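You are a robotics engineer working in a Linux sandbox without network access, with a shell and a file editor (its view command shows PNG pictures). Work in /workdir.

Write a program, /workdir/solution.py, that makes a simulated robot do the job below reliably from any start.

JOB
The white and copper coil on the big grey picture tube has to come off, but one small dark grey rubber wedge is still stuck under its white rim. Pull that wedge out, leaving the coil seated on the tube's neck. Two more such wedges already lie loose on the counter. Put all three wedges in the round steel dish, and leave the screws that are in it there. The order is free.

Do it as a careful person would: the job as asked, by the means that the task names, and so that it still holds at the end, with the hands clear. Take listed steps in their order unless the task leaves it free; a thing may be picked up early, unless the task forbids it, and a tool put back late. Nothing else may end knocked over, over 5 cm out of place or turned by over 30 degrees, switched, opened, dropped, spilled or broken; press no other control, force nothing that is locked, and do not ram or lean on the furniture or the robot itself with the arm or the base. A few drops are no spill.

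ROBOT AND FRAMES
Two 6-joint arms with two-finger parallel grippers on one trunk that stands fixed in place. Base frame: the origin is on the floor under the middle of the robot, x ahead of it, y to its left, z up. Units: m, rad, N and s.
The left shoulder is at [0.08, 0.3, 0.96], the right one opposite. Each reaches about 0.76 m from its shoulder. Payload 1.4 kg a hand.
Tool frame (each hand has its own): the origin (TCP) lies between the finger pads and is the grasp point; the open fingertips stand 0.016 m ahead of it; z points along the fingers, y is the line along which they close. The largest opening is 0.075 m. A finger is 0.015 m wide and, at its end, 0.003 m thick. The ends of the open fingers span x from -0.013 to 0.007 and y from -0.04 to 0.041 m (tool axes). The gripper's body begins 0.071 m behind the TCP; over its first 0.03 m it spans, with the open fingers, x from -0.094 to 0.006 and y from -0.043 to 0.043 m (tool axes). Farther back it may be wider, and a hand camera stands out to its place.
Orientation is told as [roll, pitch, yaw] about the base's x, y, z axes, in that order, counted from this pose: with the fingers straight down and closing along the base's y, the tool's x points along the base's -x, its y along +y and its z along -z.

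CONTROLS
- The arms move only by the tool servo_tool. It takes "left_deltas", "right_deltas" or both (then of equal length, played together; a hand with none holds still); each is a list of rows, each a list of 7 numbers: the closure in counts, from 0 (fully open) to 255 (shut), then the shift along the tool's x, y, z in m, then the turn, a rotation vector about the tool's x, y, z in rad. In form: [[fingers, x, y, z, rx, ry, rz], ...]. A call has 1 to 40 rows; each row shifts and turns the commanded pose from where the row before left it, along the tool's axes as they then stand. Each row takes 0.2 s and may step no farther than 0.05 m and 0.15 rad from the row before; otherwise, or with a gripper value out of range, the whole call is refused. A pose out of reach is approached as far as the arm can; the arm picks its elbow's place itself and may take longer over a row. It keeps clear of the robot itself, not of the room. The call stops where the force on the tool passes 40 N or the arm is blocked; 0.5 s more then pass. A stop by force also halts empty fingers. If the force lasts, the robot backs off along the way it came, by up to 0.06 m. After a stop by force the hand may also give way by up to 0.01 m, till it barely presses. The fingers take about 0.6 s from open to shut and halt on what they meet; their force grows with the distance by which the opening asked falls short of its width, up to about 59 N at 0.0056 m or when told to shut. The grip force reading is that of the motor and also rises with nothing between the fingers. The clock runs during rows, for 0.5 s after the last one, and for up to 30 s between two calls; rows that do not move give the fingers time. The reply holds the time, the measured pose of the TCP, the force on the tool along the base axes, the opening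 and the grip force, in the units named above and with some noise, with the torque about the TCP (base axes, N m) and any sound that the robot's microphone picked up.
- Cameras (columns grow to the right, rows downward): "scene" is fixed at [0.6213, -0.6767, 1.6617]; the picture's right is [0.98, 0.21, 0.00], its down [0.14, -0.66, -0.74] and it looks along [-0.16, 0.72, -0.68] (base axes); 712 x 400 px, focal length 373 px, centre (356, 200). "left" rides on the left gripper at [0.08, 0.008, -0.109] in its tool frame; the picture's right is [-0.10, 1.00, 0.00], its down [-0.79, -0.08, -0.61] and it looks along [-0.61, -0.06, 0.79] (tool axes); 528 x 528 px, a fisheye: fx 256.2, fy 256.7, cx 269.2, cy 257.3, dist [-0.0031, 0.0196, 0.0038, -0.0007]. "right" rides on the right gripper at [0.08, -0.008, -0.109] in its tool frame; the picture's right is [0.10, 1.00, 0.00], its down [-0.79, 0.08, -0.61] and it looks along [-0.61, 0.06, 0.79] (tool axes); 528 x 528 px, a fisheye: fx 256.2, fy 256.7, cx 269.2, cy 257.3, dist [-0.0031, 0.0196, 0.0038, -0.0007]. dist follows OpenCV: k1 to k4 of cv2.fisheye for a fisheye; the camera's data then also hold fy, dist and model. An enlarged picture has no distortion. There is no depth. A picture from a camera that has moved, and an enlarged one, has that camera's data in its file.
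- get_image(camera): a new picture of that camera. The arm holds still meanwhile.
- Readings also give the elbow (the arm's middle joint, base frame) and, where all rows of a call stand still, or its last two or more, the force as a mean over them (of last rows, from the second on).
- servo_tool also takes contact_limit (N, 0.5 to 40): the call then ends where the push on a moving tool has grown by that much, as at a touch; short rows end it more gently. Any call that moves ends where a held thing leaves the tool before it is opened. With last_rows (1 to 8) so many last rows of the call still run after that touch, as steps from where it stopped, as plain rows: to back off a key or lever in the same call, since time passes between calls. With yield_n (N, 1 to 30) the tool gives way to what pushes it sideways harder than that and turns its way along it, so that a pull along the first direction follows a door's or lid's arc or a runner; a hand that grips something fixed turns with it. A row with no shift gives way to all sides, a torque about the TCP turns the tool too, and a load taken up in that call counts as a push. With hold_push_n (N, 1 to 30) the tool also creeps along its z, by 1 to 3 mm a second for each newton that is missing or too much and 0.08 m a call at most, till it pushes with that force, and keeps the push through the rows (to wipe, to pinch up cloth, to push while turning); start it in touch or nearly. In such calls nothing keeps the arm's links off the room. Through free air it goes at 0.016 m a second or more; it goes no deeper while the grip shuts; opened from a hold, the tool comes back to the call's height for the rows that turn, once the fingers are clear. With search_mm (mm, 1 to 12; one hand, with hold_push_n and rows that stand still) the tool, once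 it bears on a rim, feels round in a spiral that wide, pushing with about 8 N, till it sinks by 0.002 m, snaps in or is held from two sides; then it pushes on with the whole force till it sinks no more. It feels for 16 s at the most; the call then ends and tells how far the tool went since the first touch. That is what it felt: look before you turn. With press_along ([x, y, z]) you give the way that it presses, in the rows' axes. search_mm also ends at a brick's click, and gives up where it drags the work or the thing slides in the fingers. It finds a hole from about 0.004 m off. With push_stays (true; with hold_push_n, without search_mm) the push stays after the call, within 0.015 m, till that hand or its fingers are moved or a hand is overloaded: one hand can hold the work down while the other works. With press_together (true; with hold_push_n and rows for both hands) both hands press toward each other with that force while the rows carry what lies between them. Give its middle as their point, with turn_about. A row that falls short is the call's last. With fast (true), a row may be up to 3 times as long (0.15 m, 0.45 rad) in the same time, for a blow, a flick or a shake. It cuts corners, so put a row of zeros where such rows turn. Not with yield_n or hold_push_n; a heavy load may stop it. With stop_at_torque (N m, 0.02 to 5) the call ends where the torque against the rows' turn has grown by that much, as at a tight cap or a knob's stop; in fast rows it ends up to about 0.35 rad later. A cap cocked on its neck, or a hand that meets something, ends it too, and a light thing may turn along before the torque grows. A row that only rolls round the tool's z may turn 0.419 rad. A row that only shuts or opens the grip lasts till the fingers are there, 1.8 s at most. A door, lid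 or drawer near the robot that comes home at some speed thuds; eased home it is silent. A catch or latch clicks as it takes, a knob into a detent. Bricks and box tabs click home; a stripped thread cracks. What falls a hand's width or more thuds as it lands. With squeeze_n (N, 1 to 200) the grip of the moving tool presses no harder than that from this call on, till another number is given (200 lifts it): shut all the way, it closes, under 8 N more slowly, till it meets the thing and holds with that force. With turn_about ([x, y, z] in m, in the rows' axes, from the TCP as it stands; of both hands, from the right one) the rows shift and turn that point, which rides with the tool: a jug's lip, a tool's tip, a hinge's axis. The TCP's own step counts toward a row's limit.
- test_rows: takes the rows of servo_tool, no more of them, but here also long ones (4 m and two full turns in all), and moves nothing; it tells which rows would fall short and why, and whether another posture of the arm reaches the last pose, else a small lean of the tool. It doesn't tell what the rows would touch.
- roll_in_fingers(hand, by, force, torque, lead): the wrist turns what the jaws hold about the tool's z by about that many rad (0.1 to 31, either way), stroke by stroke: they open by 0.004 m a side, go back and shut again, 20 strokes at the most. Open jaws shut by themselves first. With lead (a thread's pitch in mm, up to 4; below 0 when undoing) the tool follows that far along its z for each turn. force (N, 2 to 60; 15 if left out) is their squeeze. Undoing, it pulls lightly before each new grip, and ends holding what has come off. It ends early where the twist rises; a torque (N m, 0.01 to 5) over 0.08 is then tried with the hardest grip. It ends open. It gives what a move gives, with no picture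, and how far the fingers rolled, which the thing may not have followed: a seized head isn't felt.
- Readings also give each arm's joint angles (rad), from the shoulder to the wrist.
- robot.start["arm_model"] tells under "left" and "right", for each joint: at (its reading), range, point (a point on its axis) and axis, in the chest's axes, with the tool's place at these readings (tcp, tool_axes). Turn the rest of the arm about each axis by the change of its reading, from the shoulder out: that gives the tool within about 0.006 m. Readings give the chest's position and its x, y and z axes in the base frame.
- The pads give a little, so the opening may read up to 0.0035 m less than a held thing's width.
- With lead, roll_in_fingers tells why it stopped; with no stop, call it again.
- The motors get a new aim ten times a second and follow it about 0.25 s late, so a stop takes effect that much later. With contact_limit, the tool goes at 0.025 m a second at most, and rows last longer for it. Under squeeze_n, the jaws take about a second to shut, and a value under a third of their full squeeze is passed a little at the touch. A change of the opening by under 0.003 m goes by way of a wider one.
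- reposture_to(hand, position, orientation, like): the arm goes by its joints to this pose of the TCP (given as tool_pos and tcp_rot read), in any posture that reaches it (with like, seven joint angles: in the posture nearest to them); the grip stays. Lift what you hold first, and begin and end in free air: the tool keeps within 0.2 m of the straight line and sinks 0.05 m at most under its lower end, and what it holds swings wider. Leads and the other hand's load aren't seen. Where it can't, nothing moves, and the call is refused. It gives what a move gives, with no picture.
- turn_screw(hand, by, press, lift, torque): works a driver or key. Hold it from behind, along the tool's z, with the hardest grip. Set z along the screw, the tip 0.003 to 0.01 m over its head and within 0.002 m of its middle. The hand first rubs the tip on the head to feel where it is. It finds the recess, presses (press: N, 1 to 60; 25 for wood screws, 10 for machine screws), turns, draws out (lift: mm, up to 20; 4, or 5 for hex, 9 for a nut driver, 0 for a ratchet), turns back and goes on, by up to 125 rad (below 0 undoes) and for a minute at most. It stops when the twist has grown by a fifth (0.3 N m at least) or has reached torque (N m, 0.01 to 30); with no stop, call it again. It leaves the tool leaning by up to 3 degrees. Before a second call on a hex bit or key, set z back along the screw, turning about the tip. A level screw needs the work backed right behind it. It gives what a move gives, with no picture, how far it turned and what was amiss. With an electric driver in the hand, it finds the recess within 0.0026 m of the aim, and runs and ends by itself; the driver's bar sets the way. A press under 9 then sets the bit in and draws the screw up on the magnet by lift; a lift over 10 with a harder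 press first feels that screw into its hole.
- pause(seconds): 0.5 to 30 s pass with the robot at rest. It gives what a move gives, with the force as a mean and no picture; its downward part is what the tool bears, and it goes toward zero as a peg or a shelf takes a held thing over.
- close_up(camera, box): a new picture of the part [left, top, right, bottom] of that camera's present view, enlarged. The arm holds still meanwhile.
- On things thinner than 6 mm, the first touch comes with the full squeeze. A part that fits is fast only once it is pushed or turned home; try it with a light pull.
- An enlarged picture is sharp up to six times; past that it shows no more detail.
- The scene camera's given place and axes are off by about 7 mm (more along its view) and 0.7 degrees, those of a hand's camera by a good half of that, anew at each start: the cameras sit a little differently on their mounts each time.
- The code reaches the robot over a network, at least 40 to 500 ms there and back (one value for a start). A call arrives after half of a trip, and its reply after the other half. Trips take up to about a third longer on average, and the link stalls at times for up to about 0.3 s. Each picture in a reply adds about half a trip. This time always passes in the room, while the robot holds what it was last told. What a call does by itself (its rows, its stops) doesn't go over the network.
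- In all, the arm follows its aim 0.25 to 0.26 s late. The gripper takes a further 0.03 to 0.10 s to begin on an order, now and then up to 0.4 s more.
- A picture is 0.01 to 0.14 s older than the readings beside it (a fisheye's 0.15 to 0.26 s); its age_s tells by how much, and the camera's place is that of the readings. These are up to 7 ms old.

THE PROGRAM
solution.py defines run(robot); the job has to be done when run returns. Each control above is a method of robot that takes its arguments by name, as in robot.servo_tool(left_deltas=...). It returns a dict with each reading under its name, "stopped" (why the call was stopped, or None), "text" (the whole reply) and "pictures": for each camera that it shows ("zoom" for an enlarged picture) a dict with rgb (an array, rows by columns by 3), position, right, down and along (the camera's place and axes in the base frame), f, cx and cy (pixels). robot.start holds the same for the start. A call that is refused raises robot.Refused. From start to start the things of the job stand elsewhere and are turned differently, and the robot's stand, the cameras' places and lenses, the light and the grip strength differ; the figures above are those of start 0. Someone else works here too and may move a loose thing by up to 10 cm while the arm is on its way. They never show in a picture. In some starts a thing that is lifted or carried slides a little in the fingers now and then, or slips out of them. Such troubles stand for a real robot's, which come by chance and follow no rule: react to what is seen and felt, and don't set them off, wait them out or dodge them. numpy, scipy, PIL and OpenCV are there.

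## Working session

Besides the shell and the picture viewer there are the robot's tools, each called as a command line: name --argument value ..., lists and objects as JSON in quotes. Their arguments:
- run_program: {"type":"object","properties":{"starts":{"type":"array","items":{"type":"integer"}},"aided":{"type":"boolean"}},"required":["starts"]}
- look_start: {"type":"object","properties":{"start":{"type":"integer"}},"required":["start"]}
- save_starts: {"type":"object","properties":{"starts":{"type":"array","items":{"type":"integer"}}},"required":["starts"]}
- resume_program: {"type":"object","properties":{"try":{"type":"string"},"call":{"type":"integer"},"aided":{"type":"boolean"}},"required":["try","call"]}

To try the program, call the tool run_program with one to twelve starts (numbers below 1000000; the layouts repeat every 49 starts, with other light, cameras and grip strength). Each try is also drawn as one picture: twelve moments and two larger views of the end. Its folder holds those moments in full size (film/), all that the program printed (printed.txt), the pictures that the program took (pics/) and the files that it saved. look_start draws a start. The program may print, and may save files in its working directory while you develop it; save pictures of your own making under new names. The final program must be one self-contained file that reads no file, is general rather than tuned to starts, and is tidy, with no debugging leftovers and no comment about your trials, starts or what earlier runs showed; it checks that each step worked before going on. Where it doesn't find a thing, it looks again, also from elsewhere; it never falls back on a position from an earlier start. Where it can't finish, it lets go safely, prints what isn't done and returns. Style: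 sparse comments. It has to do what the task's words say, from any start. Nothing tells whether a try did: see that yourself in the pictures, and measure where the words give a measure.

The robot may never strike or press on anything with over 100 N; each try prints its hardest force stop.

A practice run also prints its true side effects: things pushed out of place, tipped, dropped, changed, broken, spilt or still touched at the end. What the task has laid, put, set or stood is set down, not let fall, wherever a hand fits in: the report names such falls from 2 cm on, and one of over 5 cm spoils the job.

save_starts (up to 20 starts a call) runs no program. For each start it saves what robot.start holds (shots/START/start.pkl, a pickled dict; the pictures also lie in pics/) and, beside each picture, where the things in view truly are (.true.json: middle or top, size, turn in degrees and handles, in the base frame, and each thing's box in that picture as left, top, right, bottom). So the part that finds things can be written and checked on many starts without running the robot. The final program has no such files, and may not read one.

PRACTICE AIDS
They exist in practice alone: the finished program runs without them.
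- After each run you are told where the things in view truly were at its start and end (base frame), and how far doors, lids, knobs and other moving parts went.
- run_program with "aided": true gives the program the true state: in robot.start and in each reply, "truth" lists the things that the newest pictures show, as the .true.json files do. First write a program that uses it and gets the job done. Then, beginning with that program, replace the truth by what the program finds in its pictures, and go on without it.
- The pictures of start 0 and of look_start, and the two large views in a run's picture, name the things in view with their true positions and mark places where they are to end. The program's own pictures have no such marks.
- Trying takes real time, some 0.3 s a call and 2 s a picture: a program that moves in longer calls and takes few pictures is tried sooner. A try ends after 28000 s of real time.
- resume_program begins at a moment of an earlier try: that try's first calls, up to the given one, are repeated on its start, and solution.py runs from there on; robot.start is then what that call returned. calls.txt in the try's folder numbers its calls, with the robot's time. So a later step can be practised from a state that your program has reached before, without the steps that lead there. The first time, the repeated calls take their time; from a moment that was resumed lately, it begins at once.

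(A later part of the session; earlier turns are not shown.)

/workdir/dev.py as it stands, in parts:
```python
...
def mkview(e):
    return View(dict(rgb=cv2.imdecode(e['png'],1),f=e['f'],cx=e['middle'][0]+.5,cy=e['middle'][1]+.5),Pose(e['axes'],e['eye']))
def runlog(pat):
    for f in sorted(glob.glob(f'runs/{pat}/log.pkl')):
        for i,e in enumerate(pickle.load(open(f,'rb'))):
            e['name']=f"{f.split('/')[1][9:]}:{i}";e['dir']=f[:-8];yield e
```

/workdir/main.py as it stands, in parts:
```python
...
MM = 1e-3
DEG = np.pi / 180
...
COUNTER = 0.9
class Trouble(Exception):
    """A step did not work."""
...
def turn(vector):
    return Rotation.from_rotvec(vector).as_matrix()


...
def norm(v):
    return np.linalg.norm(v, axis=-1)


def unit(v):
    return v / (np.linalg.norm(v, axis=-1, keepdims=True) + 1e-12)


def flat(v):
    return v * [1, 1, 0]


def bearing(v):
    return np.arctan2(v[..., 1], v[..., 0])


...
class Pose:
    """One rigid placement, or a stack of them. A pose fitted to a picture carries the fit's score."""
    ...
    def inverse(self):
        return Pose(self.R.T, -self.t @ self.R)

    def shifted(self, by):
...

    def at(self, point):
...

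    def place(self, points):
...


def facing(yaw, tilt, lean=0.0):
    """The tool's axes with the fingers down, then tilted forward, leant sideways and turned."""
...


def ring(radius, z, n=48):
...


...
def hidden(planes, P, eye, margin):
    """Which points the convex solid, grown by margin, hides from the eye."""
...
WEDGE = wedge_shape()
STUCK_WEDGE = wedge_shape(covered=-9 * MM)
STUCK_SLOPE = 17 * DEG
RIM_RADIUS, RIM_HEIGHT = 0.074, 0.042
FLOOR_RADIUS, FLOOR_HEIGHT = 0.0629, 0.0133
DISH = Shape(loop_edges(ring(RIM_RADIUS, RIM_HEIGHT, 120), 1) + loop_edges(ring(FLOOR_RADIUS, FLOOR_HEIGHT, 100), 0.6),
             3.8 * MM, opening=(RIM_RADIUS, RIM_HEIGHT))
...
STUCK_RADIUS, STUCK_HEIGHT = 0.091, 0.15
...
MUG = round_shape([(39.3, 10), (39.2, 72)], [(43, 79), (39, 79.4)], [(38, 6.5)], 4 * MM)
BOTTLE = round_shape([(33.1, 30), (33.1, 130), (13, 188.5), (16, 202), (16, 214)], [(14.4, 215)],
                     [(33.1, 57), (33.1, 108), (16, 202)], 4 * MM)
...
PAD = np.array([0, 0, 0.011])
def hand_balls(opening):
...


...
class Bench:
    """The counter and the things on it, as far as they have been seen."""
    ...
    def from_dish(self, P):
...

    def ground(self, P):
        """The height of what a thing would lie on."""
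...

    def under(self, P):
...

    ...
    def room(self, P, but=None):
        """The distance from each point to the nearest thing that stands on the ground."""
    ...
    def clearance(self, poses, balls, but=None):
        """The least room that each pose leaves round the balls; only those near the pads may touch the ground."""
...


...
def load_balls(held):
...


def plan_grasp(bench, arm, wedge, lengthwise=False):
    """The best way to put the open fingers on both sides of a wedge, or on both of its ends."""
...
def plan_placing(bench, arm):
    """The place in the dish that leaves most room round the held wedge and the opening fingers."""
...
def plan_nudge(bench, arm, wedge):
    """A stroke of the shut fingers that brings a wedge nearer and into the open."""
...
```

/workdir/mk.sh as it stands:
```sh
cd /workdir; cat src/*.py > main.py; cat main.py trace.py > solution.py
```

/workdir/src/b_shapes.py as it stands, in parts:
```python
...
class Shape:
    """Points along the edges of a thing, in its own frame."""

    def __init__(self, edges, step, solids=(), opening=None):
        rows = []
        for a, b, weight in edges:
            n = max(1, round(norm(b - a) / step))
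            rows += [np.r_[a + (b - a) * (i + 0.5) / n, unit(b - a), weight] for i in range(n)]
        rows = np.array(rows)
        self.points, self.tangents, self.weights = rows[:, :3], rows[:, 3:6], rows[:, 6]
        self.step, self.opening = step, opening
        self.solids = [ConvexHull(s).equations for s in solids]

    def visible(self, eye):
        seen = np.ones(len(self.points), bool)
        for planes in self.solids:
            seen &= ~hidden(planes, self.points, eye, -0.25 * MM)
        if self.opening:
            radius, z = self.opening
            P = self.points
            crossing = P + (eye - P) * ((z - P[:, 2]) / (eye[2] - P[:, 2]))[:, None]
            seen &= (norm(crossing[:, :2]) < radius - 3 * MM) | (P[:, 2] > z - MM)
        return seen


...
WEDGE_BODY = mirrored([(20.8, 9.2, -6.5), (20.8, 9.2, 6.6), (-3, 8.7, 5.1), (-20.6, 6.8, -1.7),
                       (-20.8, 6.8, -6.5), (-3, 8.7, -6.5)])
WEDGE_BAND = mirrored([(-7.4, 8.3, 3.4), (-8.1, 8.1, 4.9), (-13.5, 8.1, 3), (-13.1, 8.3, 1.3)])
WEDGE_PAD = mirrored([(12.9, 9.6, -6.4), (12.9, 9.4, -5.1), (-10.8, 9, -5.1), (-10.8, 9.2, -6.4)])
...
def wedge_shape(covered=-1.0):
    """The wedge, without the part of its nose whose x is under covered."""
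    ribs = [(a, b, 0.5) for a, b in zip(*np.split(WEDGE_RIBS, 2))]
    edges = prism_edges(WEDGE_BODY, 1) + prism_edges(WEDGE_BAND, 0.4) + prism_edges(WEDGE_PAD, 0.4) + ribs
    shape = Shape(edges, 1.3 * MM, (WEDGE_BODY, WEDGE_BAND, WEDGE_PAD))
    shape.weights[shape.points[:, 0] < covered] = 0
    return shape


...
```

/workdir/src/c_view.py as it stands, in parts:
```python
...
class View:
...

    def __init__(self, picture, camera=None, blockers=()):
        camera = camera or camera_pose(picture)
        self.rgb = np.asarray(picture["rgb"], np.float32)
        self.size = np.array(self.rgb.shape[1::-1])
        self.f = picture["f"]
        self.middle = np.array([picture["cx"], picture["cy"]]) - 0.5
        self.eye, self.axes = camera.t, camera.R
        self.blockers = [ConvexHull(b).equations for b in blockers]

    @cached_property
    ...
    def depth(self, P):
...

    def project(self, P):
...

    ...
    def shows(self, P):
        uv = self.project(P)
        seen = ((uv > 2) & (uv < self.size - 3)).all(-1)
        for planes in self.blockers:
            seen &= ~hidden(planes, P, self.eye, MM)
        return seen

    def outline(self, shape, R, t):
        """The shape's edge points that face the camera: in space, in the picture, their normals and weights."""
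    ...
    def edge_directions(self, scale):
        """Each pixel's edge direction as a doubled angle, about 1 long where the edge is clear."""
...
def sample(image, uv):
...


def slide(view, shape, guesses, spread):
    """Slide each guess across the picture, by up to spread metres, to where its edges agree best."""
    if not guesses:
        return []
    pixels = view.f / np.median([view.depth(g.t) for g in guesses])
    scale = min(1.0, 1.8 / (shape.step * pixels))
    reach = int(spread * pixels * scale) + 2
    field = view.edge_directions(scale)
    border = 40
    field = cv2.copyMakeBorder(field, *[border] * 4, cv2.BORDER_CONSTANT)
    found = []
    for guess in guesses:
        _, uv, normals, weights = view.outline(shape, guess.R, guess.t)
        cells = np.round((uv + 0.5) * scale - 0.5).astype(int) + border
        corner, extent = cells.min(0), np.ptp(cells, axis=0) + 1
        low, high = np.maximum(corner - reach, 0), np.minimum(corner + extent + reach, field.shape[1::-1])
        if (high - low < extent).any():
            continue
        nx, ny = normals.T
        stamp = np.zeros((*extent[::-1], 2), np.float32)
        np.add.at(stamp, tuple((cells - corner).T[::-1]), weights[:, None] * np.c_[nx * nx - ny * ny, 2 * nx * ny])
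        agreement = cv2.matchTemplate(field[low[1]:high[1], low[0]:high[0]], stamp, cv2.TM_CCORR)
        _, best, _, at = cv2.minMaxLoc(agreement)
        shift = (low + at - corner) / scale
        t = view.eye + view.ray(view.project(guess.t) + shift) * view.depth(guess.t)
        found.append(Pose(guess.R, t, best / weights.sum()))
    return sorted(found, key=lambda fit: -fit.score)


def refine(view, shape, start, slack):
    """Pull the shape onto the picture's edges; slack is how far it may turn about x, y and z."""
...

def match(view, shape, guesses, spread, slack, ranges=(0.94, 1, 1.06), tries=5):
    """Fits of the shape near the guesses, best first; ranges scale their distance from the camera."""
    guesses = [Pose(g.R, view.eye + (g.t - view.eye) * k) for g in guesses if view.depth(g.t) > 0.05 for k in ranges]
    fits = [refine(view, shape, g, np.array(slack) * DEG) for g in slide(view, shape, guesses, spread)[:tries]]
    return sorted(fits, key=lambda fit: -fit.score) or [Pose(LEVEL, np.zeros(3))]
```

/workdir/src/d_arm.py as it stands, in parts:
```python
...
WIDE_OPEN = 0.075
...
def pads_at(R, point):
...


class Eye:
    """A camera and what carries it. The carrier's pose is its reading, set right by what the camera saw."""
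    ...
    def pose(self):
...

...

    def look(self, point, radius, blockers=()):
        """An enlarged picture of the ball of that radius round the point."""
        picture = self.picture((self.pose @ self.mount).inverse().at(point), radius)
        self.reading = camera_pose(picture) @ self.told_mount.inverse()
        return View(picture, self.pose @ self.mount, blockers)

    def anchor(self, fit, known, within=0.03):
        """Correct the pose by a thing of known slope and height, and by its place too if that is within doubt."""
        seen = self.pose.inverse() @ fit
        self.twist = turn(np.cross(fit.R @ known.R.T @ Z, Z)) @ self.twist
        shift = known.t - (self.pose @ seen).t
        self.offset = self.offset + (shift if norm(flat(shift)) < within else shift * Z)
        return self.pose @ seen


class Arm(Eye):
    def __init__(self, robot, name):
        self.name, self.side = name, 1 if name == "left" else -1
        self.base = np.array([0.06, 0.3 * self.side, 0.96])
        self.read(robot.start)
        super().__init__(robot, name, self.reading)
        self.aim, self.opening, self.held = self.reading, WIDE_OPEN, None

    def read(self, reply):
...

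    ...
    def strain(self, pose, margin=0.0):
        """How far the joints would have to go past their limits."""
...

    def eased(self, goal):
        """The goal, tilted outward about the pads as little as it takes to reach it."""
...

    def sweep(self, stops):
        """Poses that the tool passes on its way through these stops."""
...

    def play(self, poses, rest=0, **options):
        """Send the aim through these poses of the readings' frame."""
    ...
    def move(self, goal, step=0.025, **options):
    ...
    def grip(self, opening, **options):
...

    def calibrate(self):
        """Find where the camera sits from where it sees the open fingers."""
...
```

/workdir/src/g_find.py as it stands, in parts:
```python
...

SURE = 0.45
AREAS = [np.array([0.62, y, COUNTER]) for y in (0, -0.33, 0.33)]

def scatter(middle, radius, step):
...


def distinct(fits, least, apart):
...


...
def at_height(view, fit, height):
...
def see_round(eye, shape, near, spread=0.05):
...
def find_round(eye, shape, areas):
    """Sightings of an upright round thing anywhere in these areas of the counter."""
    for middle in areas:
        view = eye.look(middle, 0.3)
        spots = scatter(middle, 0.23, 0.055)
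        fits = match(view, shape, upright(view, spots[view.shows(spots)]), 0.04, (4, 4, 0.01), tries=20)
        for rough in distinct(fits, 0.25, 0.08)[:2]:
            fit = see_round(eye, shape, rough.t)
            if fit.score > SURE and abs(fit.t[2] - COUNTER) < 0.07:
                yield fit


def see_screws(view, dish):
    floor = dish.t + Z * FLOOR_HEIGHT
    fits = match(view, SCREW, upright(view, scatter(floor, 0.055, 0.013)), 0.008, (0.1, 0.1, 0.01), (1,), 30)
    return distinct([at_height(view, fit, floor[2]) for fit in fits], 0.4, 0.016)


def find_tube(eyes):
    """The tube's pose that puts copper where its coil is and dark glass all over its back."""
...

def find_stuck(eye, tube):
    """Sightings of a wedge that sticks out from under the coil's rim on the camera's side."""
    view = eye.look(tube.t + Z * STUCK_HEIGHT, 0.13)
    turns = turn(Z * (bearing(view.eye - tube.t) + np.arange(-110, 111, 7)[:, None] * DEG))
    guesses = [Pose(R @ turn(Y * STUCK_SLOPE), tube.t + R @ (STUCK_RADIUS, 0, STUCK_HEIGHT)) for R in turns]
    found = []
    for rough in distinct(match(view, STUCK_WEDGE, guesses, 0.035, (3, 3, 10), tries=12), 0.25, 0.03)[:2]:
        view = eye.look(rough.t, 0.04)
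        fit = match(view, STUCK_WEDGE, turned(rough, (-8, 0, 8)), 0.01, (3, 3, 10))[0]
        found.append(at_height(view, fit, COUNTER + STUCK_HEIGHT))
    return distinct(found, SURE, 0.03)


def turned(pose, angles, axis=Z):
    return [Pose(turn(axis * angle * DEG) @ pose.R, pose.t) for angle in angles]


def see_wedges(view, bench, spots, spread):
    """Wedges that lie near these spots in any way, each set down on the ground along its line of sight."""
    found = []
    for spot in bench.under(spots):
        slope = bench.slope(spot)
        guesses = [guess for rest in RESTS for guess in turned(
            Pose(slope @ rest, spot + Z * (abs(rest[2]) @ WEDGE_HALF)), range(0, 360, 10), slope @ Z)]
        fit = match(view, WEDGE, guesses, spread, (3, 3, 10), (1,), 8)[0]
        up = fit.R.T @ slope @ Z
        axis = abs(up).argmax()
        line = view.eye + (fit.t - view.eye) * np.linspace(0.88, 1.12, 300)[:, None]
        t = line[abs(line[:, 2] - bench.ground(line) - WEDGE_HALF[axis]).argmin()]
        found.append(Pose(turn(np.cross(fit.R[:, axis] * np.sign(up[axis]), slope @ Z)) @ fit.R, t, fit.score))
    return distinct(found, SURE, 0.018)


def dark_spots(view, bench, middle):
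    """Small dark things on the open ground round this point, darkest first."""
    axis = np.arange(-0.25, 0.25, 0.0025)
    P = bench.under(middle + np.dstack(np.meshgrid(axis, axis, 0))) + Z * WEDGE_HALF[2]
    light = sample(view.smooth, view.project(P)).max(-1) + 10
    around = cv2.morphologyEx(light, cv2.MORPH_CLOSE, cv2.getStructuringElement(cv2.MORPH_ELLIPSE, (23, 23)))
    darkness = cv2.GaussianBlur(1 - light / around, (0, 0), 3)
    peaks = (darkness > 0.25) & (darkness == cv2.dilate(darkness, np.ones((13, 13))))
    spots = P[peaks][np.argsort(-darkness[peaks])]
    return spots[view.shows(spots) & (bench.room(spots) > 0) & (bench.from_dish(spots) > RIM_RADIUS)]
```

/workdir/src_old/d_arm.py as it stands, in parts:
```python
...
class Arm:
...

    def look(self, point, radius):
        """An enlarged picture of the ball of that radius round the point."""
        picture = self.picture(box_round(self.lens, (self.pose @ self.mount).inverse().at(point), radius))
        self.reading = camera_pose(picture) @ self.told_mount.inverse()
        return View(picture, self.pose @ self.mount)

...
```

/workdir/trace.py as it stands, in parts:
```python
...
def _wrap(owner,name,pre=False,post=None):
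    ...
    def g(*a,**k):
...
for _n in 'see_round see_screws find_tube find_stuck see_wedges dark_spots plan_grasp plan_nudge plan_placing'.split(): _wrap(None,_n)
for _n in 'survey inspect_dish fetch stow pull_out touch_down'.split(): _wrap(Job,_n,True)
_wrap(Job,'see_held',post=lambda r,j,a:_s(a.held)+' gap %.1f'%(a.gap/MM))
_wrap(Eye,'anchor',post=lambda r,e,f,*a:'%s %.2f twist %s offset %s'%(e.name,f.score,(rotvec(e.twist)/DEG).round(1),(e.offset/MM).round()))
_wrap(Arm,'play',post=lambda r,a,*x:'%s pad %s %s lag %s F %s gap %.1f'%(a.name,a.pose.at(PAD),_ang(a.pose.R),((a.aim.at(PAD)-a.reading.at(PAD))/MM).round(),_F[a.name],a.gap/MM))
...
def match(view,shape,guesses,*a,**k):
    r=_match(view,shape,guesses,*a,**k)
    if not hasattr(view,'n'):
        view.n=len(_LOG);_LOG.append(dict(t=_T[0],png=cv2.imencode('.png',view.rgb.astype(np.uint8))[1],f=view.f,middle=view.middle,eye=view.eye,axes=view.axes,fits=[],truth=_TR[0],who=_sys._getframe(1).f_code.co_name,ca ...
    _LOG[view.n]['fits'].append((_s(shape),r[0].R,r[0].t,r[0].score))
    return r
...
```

```bash
cd /workdir && python - <<'E'
s=open('src/c_view.py').read()
s=s.replace("def __init__(self, picture, camera=None, blockers=()):","def __init__(self, picture, camera=None):")
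s=s.replace("        self.blockers = [ConvexHull(b).equations for b in blockers]\n","")
s=s.replace('''        seen = ((uv > 2) & (uv < self.size - 3)).all(-1)
        for planes in self.blockers:
            seen &= ~hidden(planes, P, self.eye, MM)
        return seen
''','''        return ((uv > 2) & (uv < self.size - 3)).all(-1)
''')
a=s.index("def slide(");b=s.index("    for guess in guesses:")
s=s[:a]+'''def doubled(normals):
    nx, ny = normals.T
    return np.c_[nx * nx - ny * ny, 2 * nx * ny]


def slide(view, shape, guesses, reach, field, scale):
    """Slide each guess across the edge field, by up to reach cells, to where its edges agree best."""
    border = 40
    field = cv2.copyMakeBorder(field, *[border] * 4, cv2.BORDER_CONSTANT)
    found = []
'''+s[b:]
s=s.replace("        nx, ny = normals.T\n        stamp","        stamp").replace("weights[:, None] * np.c_[nx * nx - ny * ny, 2 * nx * ny])","weights[:, None] * doubled(normals))")
s=s[:s.index("def match(")]+'''def weakest_side(view, shape, fit, field, scale):
    """How well the picture bears out the fit's edges of the direction that it bears out least."""
    P, uv, normals, weights = view.outline(shape, fit.R, fit.t)
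    agreement = (sample(field, (uv[None] + 0.5) * scale - 0.5)[0] * doubled(normals)).sum(1)
    shown = normals.T * weights * view.shows(P)
    return np.linalg.eigvals(np.linalg.solve(shown @ normals + np.eye(2), shown * agreement @ normals)).real.min()


def match(view, shape, guesses, spread, slack, ranges=(0.94, 1, 1.06), tries=5):
    """Fits of the shape within spread of the guesses, best first; ranges scale their distance from the camera."""
    guesses = [Pose(g.R, view.eye + (g.t - view.eye) * k) for g in guesses if view.depth(g.t) > 0.05 for k in ranges]
    pixels = view.f / np.median([view.depth(g.t) for g in guesses] or 1)
    scale = min(1.0, 1.8 / (shape.step * pixels))
    field = view.edge_directions(scale)
    fits = [Pose(LEVEL, np.zeros(3))]
    for rough in slide(view, shape, guesses, int(spread * pixels * scale) + 2, field, scale)[:tries]:
        fit = refine(view, shape, rough, np.array(slack) * DEG)
        fit.score = np.sqrt(fit.score * max(weakest_side(view, shape, fit, field, scale), 0))
        if shape.inside is not None:
            colours = sample(view.smooth, view.project(fit.place(shape.inside))[None])[0]
            fit.score *= np.mean((colours.max(1) < 160) & (colours.min(1) > 0.7 * colours.max(1) - 6)) ** 2
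        fits.append(fit)
    return sorted(fits, key=lambda fit: -fit.score)

'''
open('src/c_view.py','w').write(s)
s=open('src/b_shapes.py').read()
s=s.replace('''    """Points along the edges of a thing, in its own frame."""

    def __init__(self, edges, step, solids=(), opening=None):''','''    """Points along the edges of a thing, in its own frame; inside holds points that must look dark grey."""

    def __init__(self, edges, step, solids=(), opening=None, inside=None):''').replace("self.step, self.opening = step, opening","self.step, self.opening, self.inside = step, opening, inside")
s=s.replace("    shape = Shape(edges, 1.3 * MM, (WEDGE_BODY, WEDGE_BAND, WEDGE_PAD))","    inside = MM * np.array(list(product(range(-3, 18, 4), (-6, 0, 6), (-3, 3))))\n    shape = Shape(edges, 1.3 * MM, (WEDGE_BODY, WEDGE_BAND, WEDGE_PAD), inside=inside)")
open('src/b_shapes.py','w').write(s)
s=open('src/d_arm.py').read()
s=s.replace("def look(self, point, radius, blockers=()):","def look(self, point, radius):").replace("self.pose @ self.mount, blockers)","self.pose @ self.mount)")
open('src/d_arm.py','w').write(s)
E
sh mk.sh; cat > ds4.py <<'E'
from dev import *
import collections
D=collections.defaultdict(list)
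for e in runlog('015*'):
    v=mkview(e)
    for s,R,t,sc in e['fits'][-1:]:
        S=getattr(main,s)
        if 'WEDGE' in s and e['who'] not in('see_held','see_again'): 
            if sc<.44: continue
        f=match(v,S,[Pose(R,t)],.002,(3,3,.01),(1,))[0];D[s,e['who']].append((round(sc,2),round(f.score,2)))
for k,v in D.items(): print(k,' '.join('%.2f>%.2f'%x for x in v[:26]))
E
python ds4.py
```

```text
('OPEN_FINGERS', 'calibrate') 0.74>0.69 0.80>0.67 0.72>0.66 0.79>0.69
('DISH', 'find_round') 0.72>0.64 0.33>0.11 0.50>0.27 0.43>0.12 0.40>0.23 0.41>0.23 0.70>0.60 0.00>0.00 0.00>0.00 0.00>0.00 0.00>0.00 0.00>0.00 0.00>0.00 0.43>0.25 0.37>0.26 0.74>0.67 0.50>0.20 0.65>0.16 0.00>0.00 0.00>0.00 0.00>0.00 0.35>0.23 0.37>0.11 0.41>0.21 0.77>0.72 0.00>0.00
('DISH', 'see_round') 0.79>0.68 0.72>0.59 0.80>0.74 0.63>0.58 0.58>0.55 0.64>0.53 0.61>0.56 0.78>0.67 0.74>0.62 0.78>0.72 0.63>0.59 0.79>0.65 0.73>0.60 0.79>0.72 0.83>0.68 0.00>0.00 0.33>0.09 0.28>0.13 0.39>0.34 0.34>0.24 0.52>0.37 0.23>0.11 0.33>0.21 0.76>0.54 0.79>0.70 0.69>0.58
('SCREW', 'see_screws') 0.68>0.51 0.62>0.00 0.62>0.47 0.55>0.32 0.63>0.41 0.44>0.00 0.71>0.48 0.52>0.00 0.34>0.25 0.71>0.53
('MUG', 'find_round') 0.72>0.60 0.38>0.22
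('MUG', 'see_round') 0.70>0.61 0.49>0.42 0.21>0.18 0.36>0.14
('BOTTLE', 'find_round') 0.64>0.47 0.56>0.00
('BOTTLE', 'see_round') 0.66>0.48 0.41>0.07 0.39>0.14 0.42>0.16
('STUCK_WEDGE', 'find_stuck') 0.58>0.50 0.60>0.51 0.57>0.58 0.44>0.29 0.60>0.00 0.68>0.00 0.67>0.00 0.51>0.00 0.46>0.00 0.46>0.00 0.60>0.00 0.78>0.00 0.57>0.00 0.58>0.00 0.56>0.00 0.48>0.00 0.44>0.00 0.49>0.00 0.46>0.00 0.46>0.04 0.45>0.00 0.45>0.00
('WEDGE', 'see_wedges') 0.71>0.62 0.50>0.05 0.72>0.62 0.49>0.06 0.73>0.65 0.54>0.00 0.52>0.00 0.46>0.00 0.54>0.34 0.62>0.40 0.48>0.21 0.47>0.00 0.57>0.06 0.50>0.01 0.57>0.53 0.48>0.00 0.44>0.35 0.52>0.01
('STUCK_WEDGE', 'see_again') 0.58>0.54 0.63>0.53 0.63>0.52 0.73>0.43 0.41>0.26 0.41>0.07 0.55>0.00 0.55>0.00 0.29>0.01
('WEDGE', 'see_held') 0.72>0.52 0.74>0.62 0.75>0.53
('WEDGE', 'see_screws') 0.61>0.00 0.56>0.12
('WEDGE', 'see_again') 0.25>0.03
```

```bash
cd /workdir && python - <<'E'
s=open('src/d_arm.py').read()
a=s.index("    def anchor(");b=s.index("class Arm(Eye)")
s=s[:a]+'''    def anchor(self, fit, place, doubt):
        """Correct the pose by a thing that stands level on the counter, at that place unless it is seen far off it."""
        seen = self.pose.inverse() @ fit
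        self.twist = turn(np.cross(fit.R @ Z, Z)) @ self.twist
        found = self.pose.at(seen.t)
        if norm(flat(place - found)) > doubt:
            place = flat(found) + Z * COUNTER
        lever = flat(found - self.pose.t)
        self.twist = turn(Z * np.cross(lever, place - found) / (lever @ lever + 0.12 ** 2)) @ self.twist
        self.offset = self.offset + place - self.pose.at(seen.t)
        return place


'''+s[b:]
open('src/d_arm.py','w').write(s)
for f in ('e_bench','f_plan'):
    s=open(f'src/{f}.py').read().replace('dish.t','dish');open(f'src/{f}.py','w').write(s)
s=open('src/g_find.py').read()
s=s.replace("SURE = 0.45\n","SURE, LIKELY = 0.42, 0.3\n").replace("floor = dish.t + Z","floor = dish + Z").replace("for fit in fits], 0.4, 0.016)","for fit in fits], LIKELY, 0.016)")
s=s.replace("for rough in distinct(fits, 0.25, 0.08)[:2]:","for rough in distinct(fits, 0.2, 0.08)[:2]:").replace("if fit.score > SURE and abs(fit.t[2] - COUNTER) < 0.07:","if fit.score > LIKELY and abs(fit.t[2] - COUNTER) < 0.06:")
a=s.index("def find_stuck");b=s.index("def turned")
s=s[:a]+'''def find_stuck(eye, tube):
    """Sightings of a wedge that sticks out from under the coil's rim on the camera's side."""
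    view = eye.look(tube.t + Z * STUCK_HEIGHT, 0.13)
    turns = turn(Z * (bearing(view.eye - tube.t) + np.arange(-80, 81, 5)[:, None] * DEG))
    guesses = [Pose(R @ turn(Y * STUCK_SLOPE), tube.t + R @ (STUCK_RADIUS, 0, STUCK_HEIGHT)) for R in turns]
    for rough in distinct(match(view, STUCK_WEDGE, guesses, 0.02, (3, 3, 10), tries=20), 0.2, 0.03)[:3]:
        view = eye.look(rough.t, 0.04)
        fit = match(view, STUCK_WEDGE, turned(rough, (-8, 0, 8)), 0.01, (3, 3, 10))[0]
        wedge = at_height(view, fit, COUNTER + STUCK_HEIGHT)
        if fit.score > LIKELY and norm(coil_foot(wedge) - tube.t) < 0.04:
            yield wedge


def coil_foot(stuck):
    return flat(stuck.t) - STUCK_RADIUS * unit(flat(stuck.R @ X)) + Z * COUNTER


'''+s[b:]
s=s.replace('''        found.append(Pose(turn(np.cross(fit.R[:, axis] * np.sign(up[axis]), slope @ Z)) @ fit.R, t, fit.score))
    return distinct(found, SURE, 0.018)''','''        found.append(Pose(turn(np.cross(fit.R[:, axis] * np.sign(up[axis]), slope @ Z)) @ fit.R, t, fit.score))
    return distinct(found, LIKELY, 0.018)''')
s=s.replace('''    return spots[view.shows(spots) & (bench.room(spots) > 0) & (bench.from_dish(spots) > RIM_RADIUS)]''','''    in_the_open = (bench.room(spots) > 0) & (bench.from_dish(spots) > RIM_RADIUS)
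    return spots[view.shows(spots) & in_the_open & (abs(spots - middle).max(1) < 0.235)]''')
open('src/g_find.py','w').write(s)
E
cat > src/h_job.py <<'E'

# ---------------------------------------------------------------- the job

WEDGES = 3
ATTEMPTS = 18
HOVER, PRESS = 0.055, 0.012
EMPTY = 0.005
# Where the left hand waits and looks (x, y, z, yaw, tilt); the right one mirrors it.
LOOKOUTS = [(0.38, 0.25, 1.22, -8, 46), (0.46, 0.33, 1.25, -15, 55), (0.48, 0.2, 1.3, 0, 62)]


class Job:
    def __init__(self, robot):
        self.arms = [Arm(robot, "right"), Arm(robot, "left")]
        self.eyes = [*self.arms, Eye(robot, "scene")]
        self.bench = Bench()
        self.setbacks = self.placed = 0
        self.freed = False
        self.lost_at = []

    # ---- moving

    def raise_arms(self):
        for arm in self.arms:
            arm.move(Pose(facing(0, 15 * DEG), np.array([0.33, 0.3 * arm.side, 1.03])))
            arm.move(self.lookout(arm))

    def lookout(self, arm):
        x, y, z, yaw, tilt = LOOKOUTS[self.setbacks % len(LOOKOUTS)]
        return Pose(facing(yaw * arm.side * DEG, tilt * DEG), np.array([x, y * arm.side, z]))

    def travel(self, arm, goal):
        """Go to the goal by the lowest route that keeps clear of everything."""
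        balls = hand_balls(max(arm.gap, arm.opening))
        if arm.held:
            balls = np.vstack([balls, load_balls(arm.held)])
        start, goal = arm.pose, arm.eased(goal)

        def route(rises):
            return [arm.eased(end.shifted(Z * rise)) for end, rise in zip((start, goal), rises) if rise] + [goal]

        def cost(rises):
            stops = route(rises)
            path = arm.sweep([start, *stops])
            lack = (0.03 - self.bench.clearance(path, balls)[1:]).clip(0) / 0.01
            return sum(rises) + 3 * lack ** 3 @ norm(np.diff(path.t, axis=0)) + 1000 * sum(map(arm.strain, stops))

        for stop in route(min(product((0, 0.03, 0.06, 0.1, 0.15), repeat=2), key=cost)):
            arm.move(stop)

    def retire(self, arm):
        if norm(arm.pose.t - self.lookout(arm).t) > 0.06:
            arm.opening = WIDE_OPEN
            self.travel(arm, self.lookout(arm))

    def touch_down(self, arm, goal, look):
        """Come down on the goal, looking on the way, till the hand bears lightly on the ground."""
        trim = np.zeros(3)
        for _ in range(3):
            arm.move(goal.shifted(trim + Z * 0.03), step=0.01)
            look()
            lag = flat(arm.aim.at(PAD) - arm.reading.at(PAD))
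            arm.move(goal.shifted(trim + 0.6 * lag - Z * PRESS), step=0.008)
            look()
            miss = arm.pose.at(PAD) - goal.at(PAD)
            if norm(flat(miss)) < 0.006 and miss[2] < 0.005:
                return
            trim = trim - 0.7 * miss.clip(-0.01, 0.01)
        raise Trouble("the hand did not come down where it should")

    def lift(self, arm, by=HOVER):
        arm.move(arm.pose.shifted(Z * by), step=0.012)

    # ---- looking

    def see_dish(self, eye, doubt=0.04):
        """Set the eye right by the dish, or the dish's place by the eye; tells whether the dish was in sight."""
        bench = self.bench
        fit = None if bench.dish is None else see_round(eye, DISH, bench.dish, 0.06)
        if not fit or fit.score < SURE:
            fit = next((fit for fit in find_round(eye, DISH, AREAS)
                        if fit.score > SURE and see_screws(eye.look(fit.t, 0.07), fit.t)), None)
        if fit:
            bench.dish = eye.anchor(fit, fit.t, 0) if bench.dish is None else eye.anchor(fit, bench.dish, doubt)
        return bool(fit)

    def inspect_dish(self, arm):
        bench = self.bench
        self.travel(arm, pads_at(facing(bearing(bench.dish - arm.base), 35 * DEG), bench.dish + Z * 0.125))
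        if not self.see_dish(arm):
            raise Trouble("the dish is not in sight")
        view = arm.look(bench.dish + Z * 0.02, 0.075)
        bench.screws = see_screws(view, bench.dish)
        found = see_wedges(view, bench, bench.dish + ring(0.036, 0, 8), 0.02)
        bench.stowed = [wedge for wedge in found if bench.from_dish(wedge.t) < FLOOR_RADIUS]

    def get_bearings(self):
        """Set both arms right by the dish, from near and from afar, and find what stands in their way."""
        bench = self.bench
        for arm in self.arms:
            arm.calibrate()
            if not self.see_dish(arm, doubt=0.08):
                raise Trouble("the dish is not in sight")
            self.inspect_dish(arm)
            self.retire(arm)
            self.see_dish(arm, doubt=0.08)
        tube = find_tube(self.arms)
        if tube.score < SURE:
            raise Trouble("the picture tube is not in sight")
        bench.tube = tube
        for arm, area in zip(self.arms, AREAS[1:]):
            for mug in find_round(arm, MUG, [area]):
                bench.posts += [(mug.t, 0.044, 0.08), (mug.t - 0.05 * X, 0.025, 0.08)]
            bench.posts += [(bottle.t, 0.034, 0.216) for bottle in find_round(arm, BOTTLE, [area])]

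    def ready_eyes(self, eyes):
        return (eye for eye in eyes if self.see_dish(eye))

    def seek_stuck(self):
        bench = self.bench
        eyes = self.ready_eyes(sorted(self.eyes, key=lambda eye: norm(eye.pose.t - bench.tube.t)))
        bench.stuck = next((wedge for eye in eyes for wedge in find_stuck(eye, bench.tube)), None)

    def seek_loose(self):
        bench = self.bench
        bench.loose = []
        wanted = WEDGES - min(self.placed, len(bench.stowed)) - bool(bench.stuck)
        for eye in self.ready_eyes(self.eyes if wanted > 0 else []):
            for spot in self.likely_spots(eye):
                found = see_wedges(eye.look(spot, 0.05), bench, spot[None], 0.03)
                found = [wedge for wedge in found if bench.from_dish(wedge.t) > FLOOR_RADIUS]
                bench.loose = distinct(bench.loose + found, SURE, 0.02)
                if len(bench.loose) >= wanted:
                    return

    def likely_spots(self, eye):
        for middle in AREAS:
            spots = dark_spots(eye.look(middle, 0.25), self.bench, middle)
            yield from [spot for spot in spots if min(norm(spot - arm.base) for arm in self.arms) < 0.78][:4]
        yield from self.lost_at

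    def see_again(self, arm, wedge, doubt=0.012):
        """Set the arm right by a wedge that should still lie where it was seen."""
        shape = STUCK_WEDGE if wedge is self.bench.stuck else WEDGE
        view = arm.look(wedge.t, 0.03 + doubt)
        guesses = [guess for by in ring(0.6 * doubt, 0, 5) for guess in turned(wedge.shifted(by), (-8, 0, 8))]
        for fit in match(view, shape, guesses, doubt, (3, 3, 10), tries=8):
            if fit.score > LIKELY and norm(fit.t - wedge.t) < doubt + 0.01:
                arm.offset = arm.offset + wedge.t - fit.t
                return
        raise Trouble("the wedge is no longer where it was seen")

    def see_held(self, arm):
        """Make sure of the wedge in the fingers and of how it sits there."""
        if arm.gap < EMPTY:
            raise Trouble("the wedge is not in the fingers")
        expected = arm.pose @ arm.held
        view = arm.look(expected.t, 0.045)
        fit = match(view, WEDGE, turned(expected, range(-30, 31, 10), arm.pose.R @ Y), 0.012, (6, 6, 6), tries=8)[0]
        if fit.score > LIKELY:
            arm.held = arm.pose.inverse() @ fit

    # ---- handling

    def plan(self, arm, wedge):
        plans = [plan_grasp(self.bench, arm, wedge)]
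        if wedge is not self.bench.stuck:
            if plans[0].cost > 4:
                plans.append(plan_grasp(self.bench, arm, wedge, lengthwise=True))
            if min(plan.cost for plan in plans) > 8:
                plans.append(plan_nudge(self.bench, arm, wedge))
        return min(plans, key=lambda plan: plan.cost)

    def hover(self, plan, wedge):
        if plan.room < -0.003 or plan.arm.strain(plan.goal) > 0:
            raise Trouble("the hand cannot get at a wedge")
        plan.arm.opening = plan.opening
        self.travel(plan.arm, plan.goal.shifted(Z * HOVER))
        self.see_again(plan.arm, wedge, doubt=0.022)

    def pull_out(self, arm, wedge):
        start, way = arm.reading, wedge.R @ X
        arm.play([start])
        for _ in range(8):
            arm.play([arm.aim.shifted(way * 0.004 * k) for k in (1, 2, 3)])
            if (arm.reading.at(PAD) - start.at(PAD)) @ way > 0.028:
                return
        raise Trouble("the wedge did not come out")

    def fetch(self, wedge):
        bench = self.bench
        near = min(self.arms, key=lambda arm: norm(wedge.t - arm.base))
        arms = [arm for arm in self.arms if arm is near or norm(wedge.t - arm.base) < 0.66]
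        plan = min((self.plan(arm, wedge) for arm in arms), key=lambda plan: plan.cost)
        arm = plan.arm
        self.hover(plan, wedge)
        if arm.strain(plan.goal, 0.08) > 0:
            plan = self.plan(arm, wedge)
            self.hover(plan, wedge)
        if plan.stroke is not None:
            arm.move(plan.goal.shifted(-Z * PRESS), step=0.008)
            arm.move(plan.goal.shifted(plan.stroke - Z * PRESS), step=0.006)
            self.lift(arm)
            return
        self.touch_down(arm, plan.goal, lambda: self.see_again(arm, wedge))
        held = arm.pose.inverse() @ wedge
        side = held.R[:, abs(held.R[1]).argmax()]
        squaring = turn(np.cross(side * np.sign(side[1]), Y))
        arm.grip(0)
        if wedge is bench.stuck and arm.gap > EMPTY:
            self.pull_out(arm, wedge)
            self.freed, bench.stuck = arm.gap > EMPTY, None
        arm.held = Pose(squaring @ held.R, (PAD + squaring @ (held.t - PAD)) * [1, 0, 1])
        bench.loose = [other for other in bench.loose if other is not wedge]
        self.lift(arm, 0.035)
        self.see_held(arm)

    def stow(self, arm):
        bench = self.bench
        for _ in range(4):
            plan = plan_placing(bench, arm)
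            dish, held = bench.dish, arm.held
            self.travel(arm, plan.goal.shifted(Z * HOVER))
            self.see_held(arm)
            if not self.see_dish(arm) or bench.dish is not dish:
                self.inspect_dish(arm)
            elif norm(load_balls(arm.held) - load_balls(held)).max() < 0.004 and arm.strain(plan.goal, 0.05) == 0:
                break
        else:
            raise Trouble("the wedge could not be brought over the dish")
        self.touch_down(arm, plan.goal, lambda: self.see_dish(arm))
        arm.grip(plan.opening)
        arm.held = None
        self.placed += 1
        self.lift(arm)
        self.inspect_dish(arm)

    def step(self):
        """Do the next piece of the job; tells whether all is done."""
        bench = self.bench
        for arm in self.arms:
            if arm.held:
                self.stow(arm)
        for arm in self.arms:
            self.retire(arm)
        if not bench.tube:
            self.get_bearings()
        if not self.freed:
            self.seek_stuck()
        if not bench.stuck or self.setbacks:
            self.seek_loose()
        wedges = [wedge for wedge in [bench.stuck, *bench.loose] if wedge]
        if wedges:
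            self.fetch(wedges[self.setbacks % len(wedges)])
        elif len(bench.stowed) < WEDGES:
            self.inspect_dish(self.arms[self.setbacks % 2])
            raise Trouble("a wedge is not in sight")
        return not wedges

    def recover(self):
        self.setbacks += 1
        for arm in self.arms:
            pads = arm.pose.at(PAD)
            if arm.held and arm.gap < EMPTY:
                arm.held, self.lost_at = None, self.bench.under(scatter(pads, 0.05, 0.045))
            if not arm.held:
                arm.grip(max(arm.opening, min(arm.gap + 0.009, WIDE_OPEN)))
            if self.bench.tube and pads[2] < self.bench.ground(pads) + 0.04:
                self.lift(arm)


def run(robot):
    job = Job(robot)
    job.raise_arms()
    for _ in range(ATTEMPTS):
        try:
            if job.step():
                print("All three wedges are in the dish.")
                return
        except Trouble as trouble:
            print(f"Setback: {trouble}.")
            job.recover()
            if job.setbacks > 3: return
E
python - <<'E'
s=open('/workdir/trace.py').read()
s=s.replace("'survey inspect_dish","'get_bearings seek_stuck seek_loose inspect_dish").replace("_wrap(Eye,'anchor'","_wrap(Job,'see_again',post=lambda r,j,a,w,*x:'%.2f offset %s pad-w %s'%(_LOG[-1]['fits'][0][3],(a.offset/MM).round(),(w.inverse().at(a.pose.at(PAD))/MM).round()))\n_wrap(Eye,'anchor'").replace(" find_stuck "," ")
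s=s.replace("png=cv2.imencode('.png',view.rgb.astype(np.uint8))[1]","png=cv2.imencode('.jpg',view.rgb.astype(np.uint8),[1,97])[1]")
open('/workdir/trace.py','w').write(s)
E
sh mk.sh; python -c "import solution"
```

```text
(no output)
```

run_program --starts '[0,22]'

```text
start 0: the program ran to its end; ended at 450 s after 322 calls; force stops 0; side effects: wedge is still touched; picture: runs/016_start0/film.png
truly, at the start (base frame, m): rubber wedge middle [0.651, 0.219, 1.05], turned -167.0 degrees; steel parts dish middle [0.52, -0.06, 0.921], turned -90.0 degrees; rubber wedge middle [0.638, -0.104, 0.907], turned 99.0 degrees; rubber wedge middle [0.654, -0.309, 0.906], turned -162.0 degrees; enamel mug middle [0.52, -0.455, 0.94], turned -180.0 degrees; tube screw middle [0.52, -0.086, 0.925], turned -90.0 degrees; tube screw middle [0.497, -0.047, 0.925], turned -10.0 degrees; tube screw middle [0.543, -0.047, 0.925], turned -50.0 degrees; water bottle middle [0.64, -0.455, 1.006], turned -90.0 degrees; stove kettle middle [0.545, -0.605, 1.012], turned 180.0 degrees; kettle lid middle [0.528, -0.605, 1.037], turned 180.0 degrees; lid middle [0.64, -0.455, 1.11], turned -90.0 degrees; picture tube middle [0.766, 0.25, 1.066], turned -60.0 degrees
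truly, at the end (base frame, m): rubber wedge middle [0.527, -0.111, 0.924], turned 174.0 degrees; steel parts dish middle [0.535, -0.075, 0.921], turned -61.0 degrees; rubber wedge middle [0.574, -0.088, 0.969], turned 35.0 degrees; rubber wedge middle [0.654, -0.309, 0.906], turned -162.0 degrees; tube screw middle [0.554, -0.118, 0.925], turned -58.0 degrees; tube screw middle [0.547, -0.053, 0.925], turned -21.0 degrees; tube screw middle [0.508, -0.075, 0.925], turned 19.0 degrees; cross-head screwdriver middle [0.903, -0.26, 0.913], turned 0.0 degrees; flat screwdriver middle [0.928, -0.18, 0.912], turned 0.0 degrees; enamel mug middle [0.52, -0.455, 0.94], turned -180.0 degrees; water bottle middle [0.64, -0.455, 1.006], turned -90.0 degrees; picture tube middle [0.766, 0.25, 1.066], turned -60.0 degrees; deflection yoke middle [0.74, 0.24, 1.11], turned -60.0 degrees; lid middle [0.64, -0.455, 1.11], turned -90.0 degrees; tube washer middle [0.98, -0.2, 0.901], turned -90.0 degrees; tube washer middle [0.915, -0.345, 0.901], turned -90.0 degrees
truly, parts that move: yoke clamp screw turns from 0 (shut) to 1080 (open) degrees: 0 at the start, 0 to 0 on the way, -0 at the end
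Setback: the wedge could not be brought over the dish.
Setback: the hand did not come down where it should.
Setback: the hand did not come down where it should.
Setback: the hand did not come down where it should.
t 450.2 cpu 100

start 22: the program ran to its end; ended at 537 s after 369 calls; force stops 0; side effects: none; picture: runs/016_start22/film.png
truly, at the start (base frame, m): rubber wedge middle [0.701, 0.169, 1.05], turned -167.0 degrees; steel parts dish middle [0.57, -0.11, 0.921], turned -90.0 degrees; rubber wedge middle [0.735, -0.268, 0.907], turned -86.0 degrees; rubber wedge middle [0.578, -0.226, 0.906], turned -114.0 degrees; tube screw middle [0.57, -0.136, 0.925], turned -90.0 degrees; tube screw middle [0.547, -0.097, 0.925], turned -10.0 degrees; enamel mug middle [0.57, -0.505, 0.94], turned -180.0 degrees; tube screw middle [0.593, -0.097, 0.925], turned -50.0 degrees; water bottle middle [0.69, -0.505, 1.006], turned -90.0 degrees; stove kettle middle [0.595, -0.655, 1.012], turned 180.0 degrees; picture tube middle [0.816, 0.2, 1.066], turned -60.0 degrees; kettle lid middle [0.578, -0.655, 1.037], turned 180.0 degrees; lid middle [0.69, -0.505, 1.11], turned -90.0 degrees
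truly, at the end (base frame, m): rubber wedge middle [0.573, -0.077, 0.921], turned 136.0 degrees; steel parts dish middle [0.57, -0.11, 0.921], turned -90.0 degrees; rubber wedge middle [0.55, -0.14, 0.921], turned -65.0 degrees; rubber wedge middle [0.574, -0.136, 0.929], turned -172.0 degrees; tube screw middle [0.548, -0.097, 0.925], turned -10.0 degrees; tube screw middle [0.602, -0.104, 0.925], turned -50.0 degrees; tube screw middle [0.602, -0.125, 0.925], turned -91.0 degrees; yoke clamp screw middle [0.795, 0.165, 1.159], turned to 0.0 degrees (shut 0.0, open 1080.0); deflection yoke middle [0.79, 0.19, 1.11], turned -60.0 degrees; picture tube middle [0.816, 0.2, 1.066], turned -60.0 degrees; lid middle [0.69, -0.505, 1.11], turned -90.0 degrees; flat screwdriver middle [0.978, -0.23, 0.912], turned 0.0 degrees; cross-head screwdriver middle [0.953, -0.31, 0.913], turned 0.0 degrees; enamel mug middle [0.57, -0.505, 0.94], turned -180.0 degrees; water bottle middle [0.69, -0.505, 1.006], turned -90.0 degrees; degaussing lead middle [0.829, 0.251, 1.006]
truly, parts that move: yoke clamp screw turns from 0 (shut) to 1080 (open) degrees: 0 at the start, 0 to 0 on the way, 0 at the end
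Setback: the wedge could not be brought over the dish.
Setback: a wedge is not in sight.
Setback: a wedge is not in sight.
solution.py:1147: UserWarning: Gimbal lock detected. Setting third angle to zero since it is not possible to uniquely determine all angles.
  elif not pre: _p(name,*[_s(x) for x in a if isinstance(x,(Eye,Shape))],'->',_s(r))
Setback: a wedge is not in sight.
t 537.3 cpu 147
```

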